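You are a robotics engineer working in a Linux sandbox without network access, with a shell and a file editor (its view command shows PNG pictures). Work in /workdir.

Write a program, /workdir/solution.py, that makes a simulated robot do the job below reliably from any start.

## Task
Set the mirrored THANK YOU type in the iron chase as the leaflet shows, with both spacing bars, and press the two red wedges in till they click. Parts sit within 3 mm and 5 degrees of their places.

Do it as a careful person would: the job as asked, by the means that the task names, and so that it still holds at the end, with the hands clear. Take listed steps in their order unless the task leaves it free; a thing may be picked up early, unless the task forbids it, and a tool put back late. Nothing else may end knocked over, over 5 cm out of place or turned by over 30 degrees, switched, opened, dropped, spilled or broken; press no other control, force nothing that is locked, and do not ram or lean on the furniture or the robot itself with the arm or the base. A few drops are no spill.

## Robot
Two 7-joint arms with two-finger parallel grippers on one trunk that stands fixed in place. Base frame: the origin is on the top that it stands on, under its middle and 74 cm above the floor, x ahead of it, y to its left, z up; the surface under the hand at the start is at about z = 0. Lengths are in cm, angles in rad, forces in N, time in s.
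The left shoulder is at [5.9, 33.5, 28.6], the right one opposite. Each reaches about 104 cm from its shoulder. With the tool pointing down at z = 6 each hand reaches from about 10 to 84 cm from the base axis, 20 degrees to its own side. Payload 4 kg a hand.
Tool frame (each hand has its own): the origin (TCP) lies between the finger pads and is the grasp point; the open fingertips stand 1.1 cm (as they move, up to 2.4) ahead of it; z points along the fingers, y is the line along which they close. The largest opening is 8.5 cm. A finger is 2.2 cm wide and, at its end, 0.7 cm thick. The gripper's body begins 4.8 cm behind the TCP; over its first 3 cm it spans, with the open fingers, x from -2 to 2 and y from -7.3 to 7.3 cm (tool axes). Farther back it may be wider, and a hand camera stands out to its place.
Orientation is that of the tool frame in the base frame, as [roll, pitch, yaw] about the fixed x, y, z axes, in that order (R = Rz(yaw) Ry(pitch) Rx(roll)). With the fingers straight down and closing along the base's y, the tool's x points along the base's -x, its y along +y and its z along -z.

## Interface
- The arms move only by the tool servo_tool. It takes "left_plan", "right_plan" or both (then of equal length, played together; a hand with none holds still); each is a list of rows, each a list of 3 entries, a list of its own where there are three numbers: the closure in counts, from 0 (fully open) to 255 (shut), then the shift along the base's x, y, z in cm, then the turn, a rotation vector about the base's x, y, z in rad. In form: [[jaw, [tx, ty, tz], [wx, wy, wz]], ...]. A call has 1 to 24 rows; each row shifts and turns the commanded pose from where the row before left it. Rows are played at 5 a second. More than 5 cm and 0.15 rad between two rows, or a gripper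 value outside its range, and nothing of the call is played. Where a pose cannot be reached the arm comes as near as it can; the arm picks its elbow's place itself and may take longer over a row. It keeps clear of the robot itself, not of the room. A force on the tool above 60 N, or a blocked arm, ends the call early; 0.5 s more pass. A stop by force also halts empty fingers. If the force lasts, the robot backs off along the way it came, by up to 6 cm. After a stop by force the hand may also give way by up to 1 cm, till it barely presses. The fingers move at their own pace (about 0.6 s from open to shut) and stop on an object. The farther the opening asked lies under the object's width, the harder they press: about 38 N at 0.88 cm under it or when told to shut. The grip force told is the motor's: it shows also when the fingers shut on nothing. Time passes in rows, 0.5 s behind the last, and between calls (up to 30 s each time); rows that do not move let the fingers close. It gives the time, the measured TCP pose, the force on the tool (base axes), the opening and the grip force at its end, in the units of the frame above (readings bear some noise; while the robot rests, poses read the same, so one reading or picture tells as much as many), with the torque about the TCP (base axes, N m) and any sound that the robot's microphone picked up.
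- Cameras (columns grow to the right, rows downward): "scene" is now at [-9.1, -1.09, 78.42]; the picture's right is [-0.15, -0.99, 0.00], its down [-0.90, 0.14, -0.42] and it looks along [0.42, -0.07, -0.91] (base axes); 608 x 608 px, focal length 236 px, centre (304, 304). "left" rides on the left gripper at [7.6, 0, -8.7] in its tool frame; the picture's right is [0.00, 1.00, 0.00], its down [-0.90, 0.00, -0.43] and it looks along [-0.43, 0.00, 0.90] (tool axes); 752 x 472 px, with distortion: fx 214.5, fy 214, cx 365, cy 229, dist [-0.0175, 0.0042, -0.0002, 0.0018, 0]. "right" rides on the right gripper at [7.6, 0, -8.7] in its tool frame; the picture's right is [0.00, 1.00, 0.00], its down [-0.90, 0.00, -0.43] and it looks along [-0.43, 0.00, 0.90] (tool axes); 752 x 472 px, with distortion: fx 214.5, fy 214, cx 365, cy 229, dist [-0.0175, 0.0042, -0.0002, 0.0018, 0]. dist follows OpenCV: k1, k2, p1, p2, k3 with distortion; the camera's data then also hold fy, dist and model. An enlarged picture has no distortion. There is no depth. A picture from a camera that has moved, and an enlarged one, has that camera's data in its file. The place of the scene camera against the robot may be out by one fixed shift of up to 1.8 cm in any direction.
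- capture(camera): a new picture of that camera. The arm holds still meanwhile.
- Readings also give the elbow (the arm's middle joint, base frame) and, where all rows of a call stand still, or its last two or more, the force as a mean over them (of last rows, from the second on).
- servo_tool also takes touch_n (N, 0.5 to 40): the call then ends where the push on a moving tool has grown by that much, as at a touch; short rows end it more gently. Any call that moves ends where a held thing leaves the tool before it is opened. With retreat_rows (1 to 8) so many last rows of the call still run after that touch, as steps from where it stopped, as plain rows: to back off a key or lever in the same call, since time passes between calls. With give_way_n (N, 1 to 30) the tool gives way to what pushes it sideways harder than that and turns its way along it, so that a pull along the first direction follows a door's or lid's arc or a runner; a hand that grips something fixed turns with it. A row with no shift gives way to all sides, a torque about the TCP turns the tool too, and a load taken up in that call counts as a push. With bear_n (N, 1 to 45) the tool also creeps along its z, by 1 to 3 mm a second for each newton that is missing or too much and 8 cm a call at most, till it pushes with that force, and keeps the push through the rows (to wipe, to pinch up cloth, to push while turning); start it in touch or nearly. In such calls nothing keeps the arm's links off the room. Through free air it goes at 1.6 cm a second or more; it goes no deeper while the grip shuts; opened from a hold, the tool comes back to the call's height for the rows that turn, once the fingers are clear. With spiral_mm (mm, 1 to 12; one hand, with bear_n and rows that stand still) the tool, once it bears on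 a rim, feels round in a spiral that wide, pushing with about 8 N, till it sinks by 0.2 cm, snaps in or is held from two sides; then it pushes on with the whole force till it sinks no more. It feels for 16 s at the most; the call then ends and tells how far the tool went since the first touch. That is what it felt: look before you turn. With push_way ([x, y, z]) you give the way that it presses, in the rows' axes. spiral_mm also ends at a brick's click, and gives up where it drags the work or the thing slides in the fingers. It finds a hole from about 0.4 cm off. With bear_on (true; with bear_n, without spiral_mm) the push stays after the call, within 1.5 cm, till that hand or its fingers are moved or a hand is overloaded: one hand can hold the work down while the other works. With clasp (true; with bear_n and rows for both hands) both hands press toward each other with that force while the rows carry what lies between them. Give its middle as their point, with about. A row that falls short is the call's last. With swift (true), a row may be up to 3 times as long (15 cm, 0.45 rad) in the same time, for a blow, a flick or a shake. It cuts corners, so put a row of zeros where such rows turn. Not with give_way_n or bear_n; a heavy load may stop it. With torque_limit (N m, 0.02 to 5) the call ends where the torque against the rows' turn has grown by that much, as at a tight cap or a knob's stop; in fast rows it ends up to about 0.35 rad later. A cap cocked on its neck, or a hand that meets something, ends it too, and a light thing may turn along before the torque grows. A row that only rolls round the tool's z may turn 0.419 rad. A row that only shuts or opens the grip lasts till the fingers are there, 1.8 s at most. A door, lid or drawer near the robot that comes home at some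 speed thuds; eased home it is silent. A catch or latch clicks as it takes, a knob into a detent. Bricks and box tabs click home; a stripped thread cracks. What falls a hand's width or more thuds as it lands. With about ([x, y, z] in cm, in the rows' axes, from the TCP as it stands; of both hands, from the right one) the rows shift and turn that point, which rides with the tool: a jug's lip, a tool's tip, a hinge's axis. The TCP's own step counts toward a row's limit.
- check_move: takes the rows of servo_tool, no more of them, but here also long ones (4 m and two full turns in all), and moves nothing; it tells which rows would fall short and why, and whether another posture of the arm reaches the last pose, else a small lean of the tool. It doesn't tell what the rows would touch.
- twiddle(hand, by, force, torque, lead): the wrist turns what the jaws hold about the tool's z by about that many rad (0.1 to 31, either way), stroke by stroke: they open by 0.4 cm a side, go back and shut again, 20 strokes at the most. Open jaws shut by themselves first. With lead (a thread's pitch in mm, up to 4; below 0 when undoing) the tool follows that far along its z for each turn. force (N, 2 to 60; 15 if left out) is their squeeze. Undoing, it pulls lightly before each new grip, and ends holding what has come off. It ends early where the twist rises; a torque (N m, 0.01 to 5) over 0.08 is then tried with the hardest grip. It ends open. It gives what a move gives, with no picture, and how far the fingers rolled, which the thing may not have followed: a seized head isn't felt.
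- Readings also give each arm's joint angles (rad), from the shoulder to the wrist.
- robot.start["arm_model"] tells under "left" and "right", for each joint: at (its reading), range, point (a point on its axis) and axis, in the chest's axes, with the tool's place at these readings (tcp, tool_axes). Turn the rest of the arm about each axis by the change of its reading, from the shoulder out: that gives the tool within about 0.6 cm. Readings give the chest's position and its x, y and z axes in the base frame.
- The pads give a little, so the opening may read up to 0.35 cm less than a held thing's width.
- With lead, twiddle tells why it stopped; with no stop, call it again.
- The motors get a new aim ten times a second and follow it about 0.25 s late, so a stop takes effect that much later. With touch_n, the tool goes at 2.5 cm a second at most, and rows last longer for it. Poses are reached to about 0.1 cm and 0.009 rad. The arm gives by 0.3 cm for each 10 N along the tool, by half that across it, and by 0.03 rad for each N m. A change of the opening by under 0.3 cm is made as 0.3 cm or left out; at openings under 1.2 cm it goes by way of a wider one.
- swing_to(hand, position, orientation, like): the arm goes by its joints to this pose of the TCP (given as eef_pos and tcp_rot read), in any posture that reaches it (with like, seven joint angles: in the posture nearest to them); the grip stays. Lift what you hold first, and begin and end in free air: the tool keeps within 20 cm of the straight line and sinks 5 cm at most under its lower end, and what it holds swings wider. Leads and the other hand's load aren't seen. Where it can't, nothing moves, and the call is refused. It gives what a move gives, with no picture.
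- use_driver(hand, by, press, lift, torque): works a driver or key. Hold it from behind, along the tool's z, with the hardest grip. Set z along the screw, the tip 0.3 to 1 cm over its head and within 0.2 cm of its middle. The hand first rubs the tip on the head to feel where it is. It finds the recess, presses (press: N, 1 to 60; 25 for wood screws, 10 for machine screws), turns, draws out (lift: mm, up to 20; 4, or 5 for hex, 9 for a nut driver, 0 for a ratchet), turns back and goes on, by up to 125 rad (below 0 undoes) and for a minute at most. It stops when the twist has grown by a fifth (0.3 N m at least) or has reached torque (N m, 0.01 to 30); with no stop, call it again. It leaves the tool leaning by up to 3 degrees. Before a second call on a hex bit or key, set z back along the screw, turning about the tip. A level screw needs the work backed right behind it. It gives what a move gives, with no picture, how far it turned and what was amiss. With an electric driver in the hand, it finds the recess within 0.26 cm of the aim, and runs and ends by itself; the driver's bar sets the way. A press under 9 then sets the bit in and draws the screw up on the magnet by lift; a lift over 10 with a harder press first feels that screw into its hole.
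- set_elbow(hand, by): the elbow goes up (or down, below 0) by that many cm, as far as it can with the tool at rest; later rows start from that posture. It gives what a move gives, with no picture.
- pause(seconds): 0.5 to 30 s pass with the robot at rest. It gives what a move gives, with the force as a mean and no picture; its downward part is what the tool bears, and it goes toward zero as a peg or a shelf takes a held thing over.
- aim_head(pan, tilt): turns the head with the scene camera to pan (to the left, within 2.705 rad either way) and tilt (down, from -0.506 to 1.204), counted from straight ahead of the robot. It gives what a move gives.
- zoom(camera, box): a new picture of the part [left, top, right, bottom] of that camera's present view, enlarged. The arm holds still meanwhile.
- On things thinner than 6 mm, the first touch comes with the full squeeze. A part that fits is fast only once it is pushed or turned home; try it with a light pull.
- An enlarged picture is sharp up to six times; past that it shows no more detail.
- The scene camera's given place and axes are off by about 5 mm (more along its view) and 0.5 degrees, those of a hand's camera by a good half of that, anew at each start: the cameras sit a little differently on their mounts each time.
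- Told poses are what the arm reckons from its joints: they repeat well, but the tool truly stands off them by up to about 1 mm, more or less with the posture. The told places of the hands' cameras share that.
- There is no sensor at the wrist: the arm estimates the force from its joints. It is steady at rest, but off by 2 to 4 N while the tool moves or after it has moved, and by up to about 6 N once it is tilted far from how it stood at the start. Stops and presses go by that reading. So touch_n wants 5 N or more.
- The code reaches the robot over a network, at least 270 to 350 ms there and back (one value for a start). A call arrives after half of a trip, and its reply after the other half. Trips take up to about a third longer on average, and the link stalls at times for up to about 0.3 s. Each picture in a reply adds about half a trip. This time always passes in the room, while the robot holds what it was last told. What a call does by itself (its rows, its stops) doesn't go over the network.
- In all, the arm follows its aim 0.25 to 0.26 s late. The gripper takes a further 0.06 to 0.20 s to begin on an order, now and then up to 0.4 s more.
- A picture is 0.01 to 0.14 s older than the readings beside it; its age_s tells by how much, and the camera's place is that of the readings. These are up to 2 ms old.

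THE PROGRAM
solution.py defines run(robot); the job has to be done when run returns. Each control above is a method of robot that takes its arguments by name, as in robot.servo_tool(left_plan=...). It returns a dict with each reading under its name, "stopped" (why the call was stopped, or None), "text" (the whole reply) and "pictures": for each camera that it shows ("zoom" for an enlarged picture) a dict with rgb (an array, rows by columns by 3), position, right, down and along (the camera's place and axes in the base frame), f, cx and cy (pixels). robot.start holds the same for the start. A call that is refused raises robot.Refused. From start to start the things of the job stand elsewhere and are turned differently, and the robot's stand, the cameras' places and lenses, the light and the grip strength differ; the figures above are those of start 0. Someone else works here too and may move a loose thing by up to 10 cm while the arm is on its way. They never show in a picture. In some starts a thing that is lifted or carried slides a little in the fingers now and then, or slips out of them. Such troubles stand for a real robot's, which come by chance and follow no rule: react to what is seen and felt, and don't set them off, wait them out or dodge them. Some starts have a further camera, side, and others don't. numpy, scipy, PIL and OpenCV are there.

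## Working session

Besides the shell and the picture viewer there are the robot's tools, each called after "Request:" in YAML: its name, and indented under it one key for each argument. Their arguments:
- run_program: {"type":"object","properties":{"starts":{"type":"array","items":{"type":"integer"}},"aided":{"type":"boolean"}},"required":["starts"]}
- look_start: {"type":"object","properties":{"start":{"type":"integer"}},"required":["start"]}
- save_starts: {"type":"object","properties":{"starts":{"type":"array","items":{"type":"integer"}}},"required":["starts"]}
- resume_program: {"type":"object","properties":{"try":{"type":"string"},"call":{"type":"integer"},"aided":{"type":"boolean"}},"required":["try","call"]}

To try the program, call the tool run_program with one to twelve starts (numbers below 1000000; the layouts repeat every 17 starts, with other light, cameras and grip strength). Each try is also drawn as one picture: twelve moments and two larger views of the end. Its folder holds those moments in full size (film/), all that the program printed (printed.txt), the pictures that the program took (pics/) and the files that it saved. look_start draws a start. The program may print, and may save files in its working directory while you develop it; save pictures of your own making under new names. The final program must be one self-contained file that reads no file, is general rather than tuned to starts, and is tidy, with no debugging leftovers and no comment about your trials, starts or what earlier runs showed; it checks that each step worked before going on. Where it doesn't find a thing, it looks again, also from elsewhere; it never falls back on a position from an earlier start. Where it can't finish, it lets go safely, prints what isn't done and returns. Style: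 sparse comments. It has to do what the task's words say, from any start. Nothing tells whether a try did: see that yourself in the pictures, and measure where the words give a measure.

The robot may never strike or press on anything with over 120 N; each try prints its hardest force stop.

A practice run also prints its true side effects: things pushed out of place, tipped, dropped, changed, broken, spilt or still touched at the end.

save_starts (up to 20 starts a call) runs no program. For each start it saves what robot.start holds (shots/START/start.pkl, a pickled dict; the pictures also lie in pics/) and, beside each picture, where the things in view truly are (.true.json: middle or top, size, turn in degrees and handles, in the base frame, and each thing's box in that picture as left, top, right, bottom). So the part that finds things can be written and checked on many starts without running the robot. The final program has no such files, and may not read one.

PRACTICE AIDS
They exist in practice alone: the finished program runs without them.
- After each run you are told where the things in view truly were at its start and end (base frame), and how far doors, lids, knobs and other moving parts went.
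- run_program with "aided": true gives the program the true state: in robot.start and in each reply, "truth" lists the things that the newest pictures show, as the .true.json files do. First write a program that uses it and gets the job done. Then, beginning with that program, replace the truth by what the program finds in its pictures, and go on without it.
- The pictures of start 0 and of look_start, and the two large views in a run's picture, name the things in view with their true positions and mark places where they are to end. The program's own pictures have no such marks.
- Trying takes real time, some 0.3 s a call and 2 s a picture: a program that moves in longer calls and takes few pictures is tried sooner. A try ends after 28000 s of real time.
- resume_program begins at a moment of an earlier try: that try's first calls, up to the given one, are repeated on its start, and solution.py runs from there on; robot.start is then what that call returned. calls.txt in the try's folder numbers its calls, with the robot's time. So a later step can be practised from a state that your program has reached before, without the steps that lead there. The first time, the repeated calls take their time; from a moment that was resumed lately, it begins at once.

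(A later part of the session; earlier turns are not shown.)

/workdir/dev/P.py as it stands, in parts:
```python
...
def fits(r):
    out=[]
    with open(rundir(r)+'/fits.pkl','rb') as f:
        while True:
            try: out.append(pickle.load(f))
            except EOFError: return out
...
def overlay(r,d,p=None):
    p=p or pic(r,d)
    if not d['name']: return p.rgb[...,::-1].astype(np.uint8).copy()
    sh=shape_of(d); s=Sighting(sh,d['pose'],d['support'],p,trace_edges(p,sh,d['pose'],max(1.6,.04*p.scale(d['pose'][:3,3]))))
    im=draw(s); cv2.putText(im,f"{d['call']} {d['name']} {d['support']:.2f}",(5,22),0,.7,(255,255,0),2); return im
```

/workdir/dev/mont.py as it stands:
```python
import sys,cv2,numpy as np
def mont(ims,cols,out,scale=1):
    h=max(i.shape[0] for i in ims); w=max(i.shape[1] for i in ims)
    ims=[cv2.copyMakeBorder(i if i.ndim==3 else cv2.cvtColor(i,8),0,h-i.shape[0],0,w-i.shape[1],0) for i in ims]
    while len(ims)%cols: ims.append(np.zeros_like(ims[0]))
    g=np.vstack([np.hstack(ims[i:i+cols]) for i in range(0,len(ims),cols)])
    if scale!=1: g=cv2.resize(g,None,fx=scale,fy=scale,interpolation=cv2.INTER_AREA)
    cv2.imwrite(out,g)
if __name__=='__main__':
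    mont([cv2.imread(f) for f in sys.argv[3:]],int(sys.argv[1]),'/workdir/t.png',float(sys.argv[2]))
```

Request:
run_program:
  starts: [71,156,148,263,249,277,4,159,276,130,264,105]
  aided: false

```text
start 71: the program ran to its end; ended at 634 s after 429 calls; force stops 0; side effects: none; picture: runs/039_start71/film.png
truly, at the start (base frame, cm): iron chase middle [31.1, 56.4, 0.9], turned -90.0 degrees; letter t block middle [34.2, 28.3, 1.2], turned 113.0 degrees; letter h block middle [36.7, 43.7, 1.2], turned -14.0 degrees; letter a block middle [41.2, 33.9, 1.2], turned 166.0 degrees; letter n block middle [39.9, 74.3, 1.2], turned -46.0 degrees; letter k block middle [31.3, 81.3, 1.2], turned 159.0 degrees; star block middle [16.0, 71.9, 1.2], turned -9.0 degrees; letter y block middle [16.4, 54.4, 1.2], turned -102.0 degrees; letter o block middle [38.4, 84.0, 1.2], turned 48.0 degrees; letter u block middle [16.3, 64.0, 1.2], turned -54.0 degrees; heart block middle [26.8, 75.0, 1.2], turned -74.0 degrees; spacing bar middle [52.7, 82.5, 0.7], turned -12.0 degrees; spacing bar middle [43.6, 50.1, 0.7], turned -93.0 degrees; red wedge middle [43.7, 63.8, 1.1], turned 77.0 degrees; red wedge middle [24.8, 37.6, 1.1], turned -163.0 degrees; stamp handle middle [42.0, 10.0, 3.8], turned 90.0 degrees
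truly, at the end (base frame, cm): iron chase middle [31.1, 56.4, 0.9], turned -90.0 degrees; letter t block middle [35.7, 51.1, 2.0], turned -90.0 degrees; letter h block middle [35.7, 53.6, 2.0], turned 90.0 degrees; letter a block middle [35.7, 56.3, 2.0], turned -90.0 degrees; letter n block middle [35.7, 59.1, 2.0], turned -90.0 degrees; letter k block middle [35.7, 61.6, 2.0], turned -90.0 degrees; star block middle [30.7, 51.2, 2.0], turned -90.0 degrees; letter y block middle [30.7, 53.8, 2.0], turned -90.0 degrees; letter o block middle [30.7, 56.5, 2.0], turned 90.0 degrees; letter u block middle [30.7, 59.1, 2.0], turned -90.0 degrees; heart block middle [30.7, 61.6, 2.0], turned -90.0 degrees; spacing bar middle [28.2, 56.4, 1.5], turned 90.0 degrees; spacing bar middle [33.2, 56.4, 1.5], turned -90.0 degrees; red wedge middle [26.0, 59.9, 1.9], turned 90.0 degrees; red wedge middle [26.0, 52.9, 1.9], turned -90.0 degrees; label feeder middle [43.1, -60.5, 3.8], turned -90.0 degrees
The type is set and both wedges have clicked.
 634.2  END []

start 156: the program ran to its end; ended at 706 s after 466 calls; force stops 0; side effects: none; picture: runs/039_start156/film.png
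truly, at the start (base frame, cm): iron chase middle [31.1, 56.4, 0.9], turned -90.0 degrees; letter t block middle [34.2, 28.3, 1.2], turned 113.0 degrees; letter h block middle [36.7, 43.7, 1.2], turned -14.0 degrees; letter a block middle [41.2, 33.9, 1.2], turned 166.0 degrees; letter n block middle [39.9, 74.3, 1.2], turned -46.0 degrees; letter k block middle [31.4, 81.3, 1.2], turned 159.0 degrees; star block middle [16.1, 71.9, 1.2], turned -9.0 degrees; letter y block middle [16.4, 54.4, 1.2], turned -102.0 degrees; letter o block middle [38.5, 84.0, 1.2], turned 48.0 degrees; letter u block middle [16.3, 64.0, 1.2], turned -54.0 degrees; heart block middle [26.8, 75.0, 1.2], turned -74.0 degrees; spacing bar middle [52.7, 82.5, 0.7], turned -12.0 degrees; spacing bar middle [43.7, 50.0, 0.7], turned -93.0 degrees; red wedge middle [43.7, 63.8, 1.1], turned 77.0 degrees; red wedge middle [24.8, 37.5, 1.1], turned -163.0 degrees; stamp handle middle [42.0, 10.0, 3.8], turned 90.0 degrees
truly, at the end (base frame, cm): iron chase middle [31.1, 56.4, 0.9], turned -90.0 degrees; letter t block middle [35.7, 51.0, 2.0], turned -90.0 degrees; letter h block middle [35.7, 53.5, 2.0], turned 90.0 degrees; letter a block middle [35.7, 56.2, 2.0], turned -90.0 degrees; letter n block middle [35.7, 59.0, 2.0], turned -90.0 degrees; letter k block middle [35.7, 61.5, 2.0], turned -90.0 degrees; star block middle [30.7, 51.2, 2.0], turned -90.0 degrees; letter y block middle [30.7, 53.8, 2.0], turned -90.0 degrees; letter o block middle [30.7, 56.5, 2.0], turned 90.0 degrees; letter u block middle [30.7, 59.0, 2.0], turned -90.0 degrees; heart block middle [30.7, 61.6, 2.0], turned -90.0 degrees; spacing bar middle [28.2, 56.4, 1.5], turned -90.0 degrees; spacing bar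 middle [33.2, 56.3, 1.5], turned -90.0 degrees; red wedge middle [26.1, 59.9, 1.9], turned 90.0 degrees; red wedge middle [26.1, 52.9, 1.9], turned -90.0 degrees; label feeder middle [43.1, -60.5, 3.8], turned -90.0 degrees
Trying again: the wedge is not where it was.
Trying again: the wedge is not where it was.
The type is set and both wedges have clicked.
 705.8  END []

start 148: the program ran to its end; ended at 736 s after 484 calls; force stops 0; side effects: none; picture: runs/039_start148/film.png
truly, at the start (base frame, cm): iron chase middle [34.0, -3.2, 0.9], turned -95.0 degrees; letter t block middle [20.4, 0.0, 1.2], turned -30.0 degrees; letter h block middle [18.7, 14.4, 1.2], turned -146.0 degrees; letter a block middle [16.4, -11.1, 1.2], turned -59.0 degrees; letter n block middle [10.5, 17.3, 1.2], turned 76.0 degrees; letter k block middle [20.1, 29.3, 1.2], turned 109.0 degrees; star block middle [32.5, -17.3, 1.2], turned -9.0 degrees; letter y block middle [47.3, -10.0, 1.2], turned -124.0 degrees; letter o block middle [31.7, 14.1, 1.2], turned -55.0 degrees; letter u block middle [26.3, -18.5, 1.2], turned 60.0 degrees; heart block middle [42.2, 16.1, 1.2], turned 153.0 degrees; spacing bar middle [25.8, 21.2, 0.7], turned -100.0 degrees; spacing bar middle [46.5, 27.7, 0.7], turned -55.0 degrees; red wedge middle [19.6, -29.6, 1.1], turned 9.0 degrees; red wedge middle [19.6, -19.2, 1.1], turned 11.0 degrees; leaflet middle [62.6, -3.5, 13.3], turned -91.0 degrees
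truly, at the end (base frame, cm): iron chase middle [34.0, -3.2, 0.9], turned -95.0 degrees; letter t block middle [38.1, -8.8, 2.0], turned -95.0 degrees; letter h block middle [38.3, -6.3, 2.0], turned -95.0 degrees; letter a block middle [38.5, -3.6, 2.0], turned -95.0 degrees; letter n block middle [38.8, -0.9, 2.0], turned 85.0 degrees; letter k block middle [39.0, 1.7, 2.0], turned -95.0 degrees; star block middle [33.1, -8.3, 2.0], turned -95.0 degrees; letter y block middle [33.3, -5.6, 2.0], turned -95.0 degrees; letter o block middle [33.6, -2.9, 2.0], turned -95.0 degrees; letter u block middle [33.8, -0.4, 2.0], turned -95.0 degrees; heart block middle [34.1, 2.1, 2.0], turned -95.0 degrees; spacing bar middle [36.1, -3.4, 1.5], turned -95.0 degrees; spacing bar middle [31.1, -2.9, 1.5], turned -95.0 degrees; red wedge middle [29.3, 0.8, 1.9], turned -95.0 degrees; red wedge middle [28.6, -6.2, 1.9], turned -95.0 degrees; stamp handle middle [42.0, -50.0, 3.8], turned 90.0 degrees
Trying again: there is no clear way.
Trying again: there is no clear way.
Trying again: the A is not where it was.
The type is set and both wedges have clicked.
 735.4  END []

start 263: the program ran to its end; ended at 854 s after 548 calls; force stops 0; side effects: none; picture: runs/039_start263/film.png
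truly, at the start (base frame, cm): iron chase middle [29.0, 38.6, 0.9], turned -95.0 degrees; letter t block middle [33.0, 19.7, 1.2], turned -118.0 degrees; letter h block middle [12.0, 41.6, 1.2], turned 141.0 degrees; letter a block middle [26.3, 25.8, 1.2], turned 88.0 degrees; letter n block middle [44.2, 51.6, 1.2], turned 52.0 degrees; letter k block middle [20.5, 55.7, 1.2], turned -13.0 degrees; star block middle [17.6, 72.3, 1.2], turned 167.0 degrees; letter y block middle [23.9, 13.8, 1.2], turned 14.0 degrees; letter o block middle [35.1, 54.7, 1.2], turned -128.0 degrees; letter u block middle [20.2, 19.6, 1.2], turned 130.0 degrees; heart block middle [31.7, 69.2, 1.2], turned 97.0 degrees; spacing bar middle [31.0, 79.9, 0.7], turned -118.0 degrees; spacing bar middle [41.9, 65.4, 0.7], turned 107.0 degrees; red wedge middle [40.5, 20.9, 1.1], turned -48.0 degrees; red wedge middle [43.6, 31.8, 1.1], turned -56.0 degrees; stamp handle middle [37.0, 6.0, 3.8], turned 90.0 degrees
truly, at the end (base frame, cm): iron chase middle [29.0, 38.6, 0.9], turned -95.0 degrees; letter t block middle [33.2, 33.0, 2.0], turned -95.0 degrees; letter h block middle [33.4, 35.4, 2.0], turned -95.0 degrees; letter a block middle [33.6, 38.1, 2.0], turned -95.0 degrees; letter n block middle [33.9, 40.9, 2.0], turned 85.0 degrees; letter k block middle [34.1, 43.4, 2.0], turned -95.0 degrees; star block middle [28.2, 33.5, 2.0], turned -95.0 degrees; letter y block middle [28.4, 36.1, 2.0], turned -95.0 degrees; letter o block middle [28.7, 38.8, 2.0], turned -95.0 degrees; letter u block middle [28.9, 41.3, 2.0], turned -95.0 degrees; heart block middle [29.1, 43.8, 2.0], turned -95.0 degrees; spacing bar middle [26.1, 38.9, 1.5], turned -95.0 degrees; spacing bar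 middle [31.1, 38.4, 1.5], turned 85.0 degrees; red wedge middle [24.3, 42.5, 1.9], turned 85.0 degrees; red wedge middle [23.7, 35.6, 1.9], turned 85.0 degrees; label feeder middle [38.1, -75.5, 3.8], turned -90.0 degrees
Trying again: there is no clear way.
Trying again: the chase is not where it was.
The type is set and both wedges have clicked.
 854.2  END []

start 249: the program ran to its end; ended at 656 s after 441 calls; force stops 0; side effects: none; picture: runs/039_start249/film.png
truly, at the start (base frame, cm): iron chase middle [32.8, 62.5, 0.9], turned -94.0 degrees; letter t block middle [18.6, 52.3, 1.2], turned -71.0 degrees; letter h block middle [55.2, 83.1, 1.2], turned 68.0 degrees; letter a block middle [33.9, 34.8, 1.2], turned 100.0 degrees; letter n block middle [13.7, 76.3, 1.2], turned -150.0 degrees; letter k block middle [12.5, 51.4, 1.2], turned -99.0 degrees; star block middle [48.6, 70.8, 1.2], turned 106.0 degrees; letter y block middle [47.8, 36.7, 1.2], turned 143.0 degrees; letter o block middle [29.5, 83.7, 1.2], turned -49.0 degrees; letter u block middle [27.6, 40.8, 1.2], turned -120.0 degrees; heart block middle [24.5, 48.9, 1.2], turned -95.0 degrees; spacing bar middle [12.8, 83.2, 0.7], turned 172.0 degrees; spacing bar middle [31.7, 77.1, 0.7], turned -8.0 degrees; red wedge middle [18.2, 45.1, 1.1], turned 36.0 degrees; red wedge middle [33.8, 41.3, 1.1], turned 163.0 degrees; stamp handle middle [42.0, 10.0, 3.8], turned 90.0 degrees
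truly, at the end (base frame, cm): iron chase middle [32.8, 62.5, 0.9], turned -94.0 degrees; letter t block middle [37.1, 56.9, 2.0], turned -94.0 degrees; letter h block middle [37.2, 59.3, 2.0], turned 86.0 degrees; letter a block middle [37.4, 62.0, 2.0], turned -94.0 degrees; letter n block middle [37.6, 64.9, 2.0], turned -94.0 degrees; letter k block middle [37.8, 67.4, 2.0], turned -94.0 degrees; star block middle [32.1, 57.4, 2.0], turned -94.0 degrees; letter y block middle [32.3, 60.0, 2.0], turned -94.0 degrees; letter o block middle [32.4, 62.7, 2.0], turned -94.0 degrees; letter u block middle [32.6, 65.2, 2.0], turned -94.0 degrees; heart block middle [32.8, 67.7, 2.0], turned -94.0 degrees; spacing bar middle [34.9, 62.3, 1.5], turned 86.0 degrees; spacing bar middle [29.9, 62.6, 1.5], turned 86.0 degrees; red wedge middle [27.5, 59.3, 1.9], turned 86.0 degrees; red wedge middle [28.0, 66.3, 1.9], turned 86.0 degrees; label feeder middle [43.1, -60.5, 3.8], turned -90.0 degrees
The type is set and both wedges have clicked.
 656.3  END []

start 277: the program ran to its end; ended at 701 s after 480 calls; force stops 0; side effects: none; picture: runs/039_start277/film.png
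truly, at the start (base frame, cm): iron chase middle [16.4, -18.2, 0.9], turned 88.0 degrees; letter t block middle [40.8, -30.8, 1.2], turned 62.0 degrees; letter h block middle [41.6, -5.9, 1.2], turned 165.0 degrees; letter a block middle [32.7, -17.4, 1.2], turned 175.0 degrees; letter n block middle [24.8, 2.1, 1.2], turned -8.0 degrees; letter k block middle [14.1, 13.7, 1.2], turned 69.0 degrees; star block middle [46.9, 3.4, 1.2], turned 134.0 degrees; letter y block middle [24.9, -5.7, 1.2], turned 115.0 degrees; letter o block middle [40.0, 5.1, 1.2], turned -131.0 degrees; letter u block middle [44.6, -18.0, 1.2], turned 133.0 degrees; heart block middle [27.8, 29.8, 1.2], turned -147.0 degrees; spacing bar middle [29.1, 15.0, 0.7], turned -152.0 degrees; spacing bar middle [44.9, 19.2, 0.7], turned 69.0 degrees; red wedge middle [23.2, -31.5, 1.1], turned -118.0 degrees; red wedge middle [39.0, -22.1, 1.1], turned 142.0 degrees; stamp handle middle [48.0, -44.5, 3.8], turned 90.0 degrees
truly, at the end (base frame, cm): iron chase middle [16.4, -18.2, 0.9], turned 88.0 degrees; letter t block middle [11.9, -12.8, 2.0], turned 88.0 degrees; letter h block middle [11.8, -15.3, 2.0], turned 88.0 degrees; letter a block middle [11.8, -18.0, 2.0], turned 88.0 degrees; letter n block middle [11.7, -20.8, 2.0], turned -92.0 degrees; letter k block middle [11.6, -23.4, 2.0], turned 88.0 degrees; star block middle [16.9, -13.1, 2.0], turned 88.0 degrees; letter y block middle [16.8, -15.7, 2.0], turned 88.0 degrees; letter o block middle [16.8, -18.4, 2.0], turned -91.0 degrees; letter u block middle [16.7, -20.9, 2.0], turned 88.0 degrees; heart block middle [16.6, -23.4, 2.0], turned 88.0 degrees; spacing bar middle [14.3, -18.1, 1.5], turned 88.0 degrees; spacing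 bar middle [19.3, -18.3, 1.5], turned 89.0 degrees; red wedge middle [21.5, -14.8, 1.9], turned -92.0 degrees; red wedge middle [21.3, -21.8, 1.9], turned 89.0 degrees; stamp handle middle [42.0, -50.0, 3.8], turned 90.0 degrees
Trying again: stopped in row 9 (left hand): the held thing left the tool; the commanded pose is now the measured one.
Not set: heart.
 701.1  END ['heart']

start 4: the program ran to its end; ended at 803 s after 532 calls; force stops 0; side effects: none; picture: runs/039_start4/film.png
truly, at the start (base frame, cm): iron chase middle [33.2, -4.5, 0.9], turned -90.0 degrees; letter t block middle [31.6, 9.8, 1.2], turned -120.0 degrees; letter h block middle [28.9, 28.7, 1.2], turned -170.0 degrees; letter a block middle [11.7, -20.6, 1.2], turned 134.0 degrees; letter n block middle [47.8, -12.3, 1.2], turned -162.0 degrees; letter k block middle [20.1, 17.8, 1.2], turned -1.0 degrees; star block middle [22.0, 8.6, 1.2], turned 136.0 degrees; letter y block middle [42.8, -21.8, 1.2], turned -42.0 degrees; letter o block middle [44.0, 9.7, 1.2], turned 33.0 degrees; letter u block middle [16.1, -5.9, 1.2], turned 133.0 degrees; heart block middle [15.2, -11.5, 1.2], turned 71.0 degrees; spacing bar middle [12.2, 4.8, 0.7], turned -91.0 degrees; spacing bar middle [43.3, 17.2, 0.7], turned 158.0 degrees; red wedge middle [48.3, 1.4, 1.1], turned 61.0 degrees; red wedge middle [31.5, -19.2, 1.1], turned -172.0 degrees; leaflet middle [63.4, -4.5, 13.3], turned -90.0 degrees
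truly, at the end (base frame, cm): iron chase middle [33.2, -4.5, 0.9], turned -90.0 degrees; letter t block middle [37.8, -9.7, 2.0], turned -90.0 degrees; letter h block middle [37.8, -7.2, 2.0], turned -90.0 degrees; letter a block middle [37.8, -4.5, 2.0], turned -90.0 degrees; letter n block middle [37.8, -1.8, 2.0], turned -90.0 degrees; letter k block middle [37.8, 0.8, 2.0], turned -90.0 degrees; star block middle [32.8, -9.6, 2.0], turned -90.0 degrees; letter y block middle [32.8, -7.0, 2.0], turned -90.0 degrees; letter o block middle [32.7, -4.3, 2.0], turned -90.0 degrees; letter u block middle [32.8, -1.8, 2.0], turned -90.0 degrees; heart block middle [32.8, 0.7, 2.0], turned -90.0 degrees; spacing bar middle [30.2, -4.5, 1.5], turned -90.0 degrees; spacing bar middle [35.3, -4.5, 1.5], turned 90.0 degrees; red wedge middle [28.2, -8.0, 1.9], turned 90.0 degrees; red wedge middle [28.2, -1.0, 1.9], turned 90.0 degrees; stamp handle middle [42.0, -50.0, 3.8], turned 90.0 degrees
Trying again: the wedge has slid too far in the fingers.
The type is set and both wedges have clicked.
 802.6  END []

start 159: the program ran to its end; ended at 814 s after 543 calls; force stops 0; side effects: none; picture: runs/039_start159/film.png
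truly, at the start (base frame, cm): iron chase middle [30.8, 25.9, 0.9], turned -78.0 degrees; letter t block middle [42.4, -0.4, 1.2], turned 159.0 degrees; letter h block middle [28.4, 52.1, 1.2], turned 99.0 degrees; letter a block middle [17.7, 15.7, 1.2], turned 93.0 degrees; letter n block middle [45.9, 28.5, 1.2], turned -8.0 degrees; star block middle [39.2, 61.2, 1.2], turned -131.0 degrees; letter y block middle [28.0, 40.1, 1.2], turned -102.0 degrees; letter o block middle [18.5, 40.9, 1.2], turned 99.0 degrees; letter u block middle [39.9, 9.1, 1.2], turned -10.0 degrees; heart block middle [25.5, 46.7, 1.2], turned 104.0 degrees; spacing bar middle [34.4, 47.4, 0.7], turned -82.0 degrees; spacing bar middle [57.8, 51.5, 0.7], turned 89.0 degrees; red wedge middle [35.3, 2.9, 1.1], turned 168.0 degrees; red wedge middle [45.7, 10.2, 1.1], turned -72.0 degrees; stamp handle middle [42.0, -9.0, 3.8], turned 90.0 degrees; stamp handle middle [48.0, -9.0, 3.8], turned 90.0 degrees
truly, at the end (base frame, cm): iron chase middle [30.8, 25.9, 0.9], turned -78.0 degrees; letter t block middle [36.5, 21.8, 2.0], turned -78.0 degrees; letter h block middle [35.9, 24.2, 2.0], turned -78.0 degrees; letter a block middle [35.4, 26.9, 2.0], turned -78.0 degrees; letter n block middle [34.8, 29.6, 2.0], turned -78.0 degrees; letter k block middle [34.2, 32.1, 2.0], turned -78.0 degrees; star block middle [31.6, 20.8, 2.0], turned -78.0 degrees; letter y block middle [31.0, 23.4, 2.0], turned -78.0 degrees; letter o block middle [30.4, 26.0, 2.0], turned 102.0 degrees; letter u block middle [29.9, 28.5, 2.0], turned -78.0 degrees; heart block middle [29.4, 31.0, 2.0], turned -78.0 degrees; spacing bar middle [32.9, 26.4, 1.5], turned 102.0 degrees; spacing bar middle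 [28.0, 25.3, 1.5], turned -78.0 degrees; red wedge middle [26.7, 21.5, 1.9], turned 103.0 degrees; red wedge middle [25.2, 28.3, 1.9], turned -77.0 degrees; carousel wheel middle [39.5, -54.5, 1.2], turned -70.0 degrees
Trying again: there is no clear way.
Trying again: there is no clear way.
The type is set and both wedges have clicked.
 814.2  END []

start 276: the program ran to its end; ended at 820 s after 538 calls; force stops 0; side effects: none; picture: runs/039_start276/film.png
truly, at the start (base frame, cm): iron chase middle [33.2, -4.5, 0.9], turned -90.0 degrees; letter t block middle [31.6, 9.8, 1.2], turned -120.0 degrees; letter h block middle [28.9, 28.7, 1.2], turned -170.0 degrees; letter a block middle [11.7, -20.6, 1.2], turned 134.0 degrees; letter n block middle [47.8, -12.3, 1.2], turned -162.0 degrees; letter k block middle [20.1, 17.8, 1.2], turned -1.0 degrees; star block middle [22.0, 8.6, 1.2], turned 136.0 degrees; letter y block middle [42.8, -21.8, 1.2], turned -42.0 degrees; letter o block middle [44.0, 9.7, 1.2], turned 33.0 degrees; letter u block middle [16.1, -5.9, 1.2], turned 133.0 degrees; heart block middle [15.2, -11.5, 1.2], turned 71.0 degrees; spacing bar middle [12.2, 4.8, 0.7], turned -91.0 degrees; spacing bar middle [43.3, 17.2, 0.7], turned 158.0 degrees; red wedge middle [48.3, 1.4, 1.1], turned 61.0 degrees; red wedge middle [31.5, -19.2, 1.1], turned -172.0 degrees; stamp handle middle [48.0, -39.0, 3.8], turned 90.0 degrees
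truly, at the end (base frame, cm): iron chase middle [33.2, -4.5, 0.9], turned -90.0 degrees; letter t block middle [37.8, -9.7, 2.0], turned -90.0 degrees; letter h block middle [37.8, -7.2, 2.0], turned -90.0 degrees; letter a block middle [37.8, -4.5, 2.0], turned -90.0 degrees; letter n block middle [37.8, -1.8, 2.0], turned -90.0 degrees; letter k block middle [37.8, 0.8, 2.0], turned -90.0 degrees; star block middle [32.8, -9.7, 2.0], turned -90.0 degrees; letter y block middle [32.8, -7.0, 2.0], turned -90.0 degrees; letter o block middle [32.8, -4.3, 2.0], turned -90.0 degrees; letter u block middle [32.8, -1.8, 2.0], turned -90.0 degrees; heart block middle [32.8, 0.7, 2.0], turned -90.0 degrees; spacing bar middle [30.3, -4.4, 1.5], turned -90.0 degrees; spacing bar middle [35.3, -4.5, 1.5], turned 90.0 degrees; red wedge middle [28.2, -8.0, 1.9], turned -90.0 degrees; red wedge middle [28.2, -1.0, 1.9], turned 90.0 degrees; stamp handle middle [42.0, -50.0, 3.8], turned 90.0 degrees
Trying again: the bar has moved.
The type is set and both wedges have clicked.
 819.7  END []

start 130: the program ran to its end; ended at 673 s after 450 calls; force stops 0; side effects: none; picture: runs/039_start130/film.png
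truly, at the start (base frame, cm): iron chase middle [32.8, 62.5, 0.9], turned -94.0 degrees; letter t block middle [18.6, 52.3, 1.2], turned -71.0 degrees; letter h block middle [55.2, 83.1, 1.2], turned 68.0 degrees; letter a block middle [33.9, 34.8, 1.2], turned 100.0 degrees; letter n block middle [13.7, 76.3, 1.2], turned -150.0 degrees; letter k block middle [12.5, 51.4, 1.2], turned -99.0 degrees; star block middle [48.6, 70.8, 1.2], turned 106.0 degrees; letter y block middle [47.8, 36.7, 1.2], turned 143.0 degrees; letter o block middle [29.5, 83.7, 1.2], turned -49.0 degrees; letter u block middle [27.6, 40.8, 1.2], turned -120.0 degrees; heart block middle [24.5, 48.9, 1.2], turned -95.0 degrees; spacing bar middle [12.8, 83.2, 0.7], turned 172.0 degrees; spacing bar middle [31.7, 77.1, 0.7], turned -8.0 degrees; red wedge middle [18.2, 45.1, 1.1], turned 36.0 degrees; red wedge middle [33.8, 41.3, 1.1], turned 163.0 degrees; stamp handle middle [42.0, 10.0, 3.8], turned 90.0 degrees
truly, at the end (base frame, cm): iron chase middle [32.8, 62.5, 0.9], turned -94.0 degrees; letter t block middle [37.1, 56.9, 2.0], turned -94.0 degrees; letter h block middle [37.2, 59.4, 2.0], turned 86.0 degrees; letter a block middle [37.4, 62.1, 2.0], turned -94.0 degrees; letter n block middle [37.6, 64.9, 2.0], turned -94.0 degrees; letter k block middle [37.8, 67.4, 2.0], turned -94.0 degrees; star block middle [32.1, 57.3, 2.0], turned -94.0 degrees; letter y block middle [32.3, 60.0, 2.0], turned -94.0 degrees; letter o block middle [32.4, 62.7, 2.0], turned -94.0 degrees; letter u block middle [32.6, 65.2, 2.0], turned -94.0 degrees; heart block middle [32.8, 67.7, 2.0], turned -94.0 degrees; spacing bar middle [34.9, 62.3, 1.5], turned 86.0 degrees; spacing bar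 middle [29.9, 62.7, 1.5], turned 86.0 degrees; red wedge middle [27.5, 59.3, 1.9], turned 86.0 degrees; red wedge middle [28.0, 66.3, 1.9], turned 86.0 degrees; label feeder middle [43.1, -60.5, 3.8], turned -90.0 degrees
The type is set and both wedges have clicked.
 673.0  END []

start 264: the program ran to its end; ended at 711 s after 480 calls; force stops 0; side effects: none; picture: runs/039_start264/film.png
truly, at the start (base frame, cm): iron chase middle [33.5, 47.1, 0.9], turned -96.0 degrees; letter t block middle [42.4, 18.8, 1.2], turned -150.0 degrees; letter a block middle [28.5, 33.9, 1.2], turned 123.0 degrees; letter n block middle [57.6, 73.1, 1.2], turned -55.0 degrees; letter k block middle [17.3, 48.3, 1.2], turned -157.0 degrees; star block middle [42.9, 72.0, 1.2], turned -99.0 degrees; letter y block middle [41.7, 29.6, 1.2], turned 152.0 degrees; letter o block middle [27.0, 60.0, 1.2], turned 71.0 degrees; letter u block middle [49.1, 31.1, 1.2], turned 35.0 degrees; heart block middle [48.3, 42.1, 1.2], turned -50.0 degrees; spacing bar middle [22.1, 69.8, 0.7], turned 147.0 degrees; spacing bar middle [48.7, 63.0, 0.7], turned 87.0 degrees; red wedge middle [25.2, 24.1, 1.1], turned 90.0 degrees; red wedge middle [15.4, 36.6, 1.1], turned -98.0 degrees; stamp handle middle [42.0, 5.5, 3.8], turned 90.0 degrees; stamp handle middle [42.0, 0.0, 3.8], turned 90.0 degrees
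truly, at the end (base frame, cm): iron chase middle [33.5, 47.1, 0.9], turned -96.0 degrees; letter t block middle [37.6, 41.4, 2.0], turned -96.0 degrees; letter h block middle [37.8, 43.8, 2.0], turned -96.0 degrees; letter a block middle [38.1, 46.5, 2.0], turned -96.0 degrees; letter n block middle [38.4, 49.3, 2.0], turned -96.0 degrees; letter k block middle [38.6, 51.9, 2.0], turned -96.0 degrees; star block middle [32.6, 41.9, 2.0], turned -96.0 degrees; letter y block middle [32.9, 44.5, 2.0], turned -96.0 degrees; letter o block middle [33.1, 47.2, 2.0], turned 84.0 degrees; letter u block middle [33.4, 49.8, 2.0], turned -96.0 degrees; heart block middle [33.7, 52.3, 2.0], turned -96.0 degrees; spacing bar middle [35.6, 46.8, 1.5], turned 84.0 degrees; spacing bar middle [30.6, 47.4, 1.5], turned 84.0 degrees; red wedge middle [28.9, 51.1, 1.9], turned 84.0 degrees; red wedge middle [28.1, 44.1, 1.9], turned -96.0 degrees; label feeder middle [43.1, -70.5, 3.8], turned -90.0 degrees
Trying again: there is no clear way.
The type is set and both wedges have clicked.
 711.2  END []

start 105: the program ran to its end; ended at 692 s after 430 calls; force stops 0; side effects: none; picture: runs/039_start105/film.png
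truly, at the start (base frame, cm): iron chase middle [31.1, 56.4, 0.9], turned -90.0 degrees; letter t block middle [34.2, 28.3, 1.2], turned 113.0 degrees; letter h block middle [36.7, 43.7, 1.2], turned -14.0 degrees; letter a block middle [41.2, 33.9, 1.2], turned 166.0 degrees; letter n block middle [39.9, 74.3, 1.2], turned -46.0 degrees; letter k block middle [31.3, 81.3, 1.2], turned 159.0 degrees; star block middle [16.0, 71.9, 1.2], turned -9.0 degrees; letter y block middle [16.4, 54.4, 1.2], turned -102.0 degrees; letter o block middle [38.4, 84.0, 1.2], turned 48.0 degrees; letter u block middle [16.3, 64.0, 1.2], turned -54.0 degrees; heart block middle [26.8, 75.0, 1.2], turned -74.0 degrees; spacing bar middle [52.7, 82.5, 0.7], turned -12.0 degrees; spacing bar middle [43.6, 50.1, 0.7], turned -93.0 degrees; red wedge middle [43.7, 63.8, 1.1], turned 77.0 degrees; red wedge middle [24.8, 37.6, 1.1], turned -163.0 degrees; stamp handle middle [42.0, 10.0, 3.8], turned 90.0 degrees
truly, at the end (base frame, cm): iron chase middle [31.1, 56.4, 0.9], turned -90.0 degrees; letter t block middle [35.7, 51.1, 2.0], turned -90.0 degrees; letter h block middle [35.7, 53.6, 2.0], turned 90.0 degrees; letter a block middle [35.7, 56.3, 2.0], turned -90.0 degrees; letter n block middle [35.7, 59.1, 2.0], turned -90.0 degrees; letter k block middle [35.7, 61.7, 2.0], turned -90.0 degrees; star block middle [30.7, 51.2, 2.0], turned -90.0 degrees; letter y block middle [30.7, 53.9, 2.0], turned -90.0 degrees; letter o block middle [30.7, 56.5, 2.0], turned 90.0 degrees; letter u block middle [30.7, 59.1, 2.0], turned -90.0 degrees; heart block middle [30.7, 61.6, 2.0], turned -90.0 degrees; spacing bar middle [28.2, 56.4, 1.5], turned 90.0 degrees; spacing bar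 middle [33.2, 56.4, 1.5], turned -90.0 degrees; red wedge middle [26.0, 59.9, 1.9], turned 90.0 degrees; red wedge middle [26.0, 52.9, 1.9], turned -90.0 degrees; label feeder middle [43.1, -60.5, 3.8], turned -90.0 degrees
Trying again: the bar has slid too far in the fingers.
The type is set and both wedges have clicked.
 691.5  END []
```

```bash
cd /workdir; grep -n "heart" runs/039_start277/log.txt | cut -c1-200 | tail -12; echo; grep -B6 -A10 "TROUBLE the chase" runs/039_start263/log.txt | grep -v miss | cut -c1-170; echo; grep -B3 -A3 "TROUBLE the wedge" runs/039_start156/log.txt | grep -v miss| cut -c1-200
```

```text
341: 303 451.2~     id [39.91  4.62] [('O', 0.73), ('U', 0.62), ('heart', 0.56), ('wedge', 0.53), ('bar', 0.28)] [('O', 0.95), ('U', 0.57), ('heart', 0.64), ('wedge', 0.51)]
360: 322 478.4~     id [24.55 -6.24] [('Y', 0.77), ('heart', 0.61), ('star', 0.57), ('wedge', 0.56), ('bar', 0.29)] [('Y', 0.92), ('heart', 0.57), ('star', 0.49), ('wedge', 0.31)]
379: 341 505.1~     id [46.58  2.87] [('star', 0.75), ('heart', 0.63), ('Y', 0.48), ('wedge', 0.6), ('bar', 0.28)] [('star', 0.99), ('heart', 0.54), ('Y', 0.43), ('wedge', 0.5)]
401: 363 537.2~     id [44.61 18.67] [('U', 0.25), ('star', 0.25), ('heart', 0.24), ('wedge', 0.29), ('bar', 0.83)] [('bar', 0.99)]
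432: 395 584.2~     id [ 38.69 -22.8 ] [('heart', 0.52), ('star', 0.49), ('T', 0.43), ('wedge', 0.83), ('bar', 0.3)] [('heart', 0.19), ('star', 0.27), ('T', 0.28), ('wedge', 1.0)]
460: 423 625.6~     id [ 22.87 -31.96] [('heart', 0.51), ('star', 0.47), ('T', 0.41), ('wedge', 0.88), ('bar', 0.3)] [('heart', 0.35), ('star', 0.24), ('T', 0.24), ('wedge', 0.95), ('bar', 0.25)]
492: 449 662.8    SET heart [-0.02 0.03 0.00 yaw 0.2 tilt 0.0] 0.11
510: 460 670.6    SET heart [0.04 -0.03 -0.00 yaw 0.2 tilt 0.0] 0.52
514: 464 677.7    SET heart [0.05 -0.06 0.00 yaw -1.2 tilt 0.0] 0.3
519: 468 682.9    SET heart [0.05 0.01 -0.00 yaw -0.0 tilt 0.0] 0.54
525: 473 690.5    SET heart [0.07 -0.01 -0.00 yaw -0.1 tilt 0.0] 0.57
533: 480 701.1  END ['heart']

 496 774.0~   width 2.4 2.4 dz -0.02
 497 774.0~    go right [23.71 35.76  7.92] cost 0.0 top 7.9
 499 777.2~   in hand [0. 0. 0.] 0.87 free [-0.01  0.    0.04] [-0.    0.    0.01] 0.89
 500 777.2    chase [29.24 38.98 -0.00 yaw -93.3 tilt 0.0] 0.39
 500 777.2  TROUBLE the chase is not where it was
 501 777.2~    go right [20.98 25.81  7.92] cost 0.0 top 7.9
 503 781.0~   in hand [-0.  0.  0.] 0.89 free [-0.02  0.    0.03] [-0.  0.  0.] 0.89
 507 787.7~    go right [26.61 31.   18.  ] cost 0.0 top 18.0
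 509 790.4~     chase? [29.07 38.62] 0.4190768003463745
 509 790.4    chase again ('[29.05 38.81 -0.15 yaw -95.4 tilt 0.6]', 0.8684210777282715)
 509 790.4  PLAN wedge ('left', 1, -0.3) cost 2.6 [21.00 26.00 0.00 yaw -95.0 tilt 0.0] 
 510 790.4~    go right [ 39.84 -56.13  42.  ] cost 0.0 top 42.0

 394 597.7~     id [24.45 37.08] [('Y', 0.15), ('U', 0.12), ('T', 0.12), ('wedge', 0.11), ('bar', 0.24)] []
 394 597.7    gone None
 394 597.7  TROUBLE the wedge is not where it was
 397 600.9~    go left [24.82 37.21  9.  ] cost 0.0 top 10.3
--
 406 615.2~    elbow -19.5 by 3.9 [12.31, 54.78, 64.0] [-1.25  0.56  0.98  2.29 -0.78  0.67 -0.33]
 407 615.2~     id [-5.85 61.59] [('T', 0.17), ('Y', 0.14), ('A', 0.13), ('wedge', 0.16), ('bar', 0.4)] [('bar', 0.53)]
 407 615.2    gone None
 407 615.2  TROUBLE the wedge is not where it was
 410 618.2~    go left [-4.31 57.89 16.  ] cost 0.0 top 16.0
```

```bash
cd /workdir/dev && sed -n 484,526p ../runs/039_start277/log.txt | grep -v "miss\|elbow" | cut -c1-120; grep -n "found wedge" ../runs/039_start156/log.txt; sed -i 's/p=Picture(load(picfile(r,d\[.call.\]))); /p=Picture(load(picfile(r,d["call"])),white_balance(Picture(load(rundir(r)+"\/pics\/000_"+d["side"]+".png")))); /' P.py && python3 - <<'E'
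from P import *
ims=[]
F=fits('039_start277')
for c in(460,464,468,473):
    ds=[d for d in F if d['call']==c and d['name']=='heart']; ims.append(overlay('039_start277',ds[-1]))
F=fits('039_start263'); ims.append(overlay('039_start263',[d for d in F if d['call']==500][-1]))
F=fits('039_start156'); d=[d for d in F if d['name']=='wedge' and d['kind']=='identify' and d['pose'][0,3]<5 and d['support']>.68]; ims.append(overlay('039_start156',d[0]))
mont(ims,3,'/workdir/t.png',.75)
E
```

```text
 449 662.8~   chase [16.32 -18.23 0.00 yaw 88.3 tilt 0.0] 0.75
 449 662.8    SET K [-0.01 0.02 0.00 yaw 0.1 tilt 0.0] 0.3
 449 662.8    SET N [-0.93 -0.12 0.00 yaw 0.8 tilt 0.0] 0.27
 449 662.8    SET A [0.07 0.02 0.00 yaw -0.1 tilt 0.0] 0.33
 449 662.8    SET H [0.07 0.03 -0.00 yaw -0.1 tilt 0.0] 0.84
 449 662.8    SET T [-0.04 0.01 -0.00 yaw -2.6 tilt 0.0] 0.47
 449 662.8    SET bar [0.06 -0.00 0.00 yaw -0.3 tilt 0.0] 1.0
 449 662.8    SET heart [-0.02 0.03 0.00 yaw 0.2 tilt 0.0] 0.11
 449 662.8    SET U [0.06 0.03 -0.00 yaw 0.2 tilt 0.0] 0.68
 449 662.8    SET O [0.06 -0.04 -0.00 yaw -0.2 tilt 0.0] 0.47
 449 662.8    SET Y [0.06 0.03 -0.00 yaw 0.2 tilt 0.0] 0.59
 449 662.8    SET star [0.07 0.03 0.00 yaw -0.0 tilt 0.0] 0.74
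 449 662.8    SET bar [0.03 -0.05 0.00 yaw 0.5 tilt 0.0] 1.0
 449 662.8    SET wedge [0.06 -0.03 0.00 yaw 0.1 tilt 0.0] 1.0
 449 662.8    SET wedge [0.06 -0.03 0.00 yaw 0.2 tilt 0.0] 0.89
 450 662.8    SET K [0.02 0.04 0.00 yaw -1.0 tilt 0.0] 0.25
 451 662.8~    go left [ 10.81 -15.43  10.  ] cost 0.0 top 10.1
 453 666.7    SET K [0.05 0.01 -0.00 yaw 0.2 tilt 0.0] 0.4
 454 666.7~    go left [  5.33 -18.41  10.  ] cost 0.0 top 10.1
 456 670.6    SET K [0.03 -0.01 0.00 yaw 0.1 tilt 0.0] 0.87
 457 670.6    SET N [0.06 -0.01 -0.00 yaw 0.2 tilt 0.0] 0.83
 458 670.6    SET A [0.06 -0.01 -0.00 yaw -0.0 tilt 0.0] 0.82
 459 670.6    SET T [0.11 -0.02 -0.00 yaw -0.1 tilt 0.0] 0.89
 460 670.6    SET heart [0.04 -0.03 -0.00 yaw 0.2 tilt 0.0] 0.52
 461 670.6~    go left [ 15.86 -19.54  10.  ] cost 0.0 top 10.1
 464 677.7    SET heart [0.05 -0.06 0.00 yaw -1.2 tilt 0.0] 0.3
 465 677.7     worst 1.0 row 12 of 14 [ 2.    7.46 -5.  ] at [  7.47 -26.37  15.07]
 465 677.7~    go left [  9.93 -19.05  10.  ] cost 2.2 top 10.1
 468 682.9    SET heart [0.05 0.01 -0.00 yaw -0.0 tilt 0.0] 0.54
 469 682.9     worst 1.1 row 0 of 17 [ 2.    7.46 -5.  ] at [  7.47 -26.39  15.06]
 469 682.9~    go left [ 18.9 -20.2  10. ] cost 1.8 top 10.1
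 473 690.5    SET heart [0.07 -0.01 -0.00 yaw -0.1 tilt 0.0] 0.57
 474 690.5    SET O [0.07 -0.08 -0.00 yaw 0.4 tilt 0.0] 0.66
10:   4   0.0    found wedge [24.45 37.08 0.00 yaw 17.1 tilt 0.0] 0.95 
25:   7   0.0    found wedge [43.54 63.11 0.00 yaw 76.2 tilt 0.0] 0.94 
91:  34  48.6    found wedge [-6.19 31.31 0.00 yaw -89.4 tilt 0.0] 0.76 
94:  35  48.6    found wedge [-5.85 61.59 0.00 yaw -90.1 tilt 0.0] 0.7 
467: 400 602.7    found wedge [15.67 36.68 0.00 yaw 17.6 tilt 0.0] 0.99 
```

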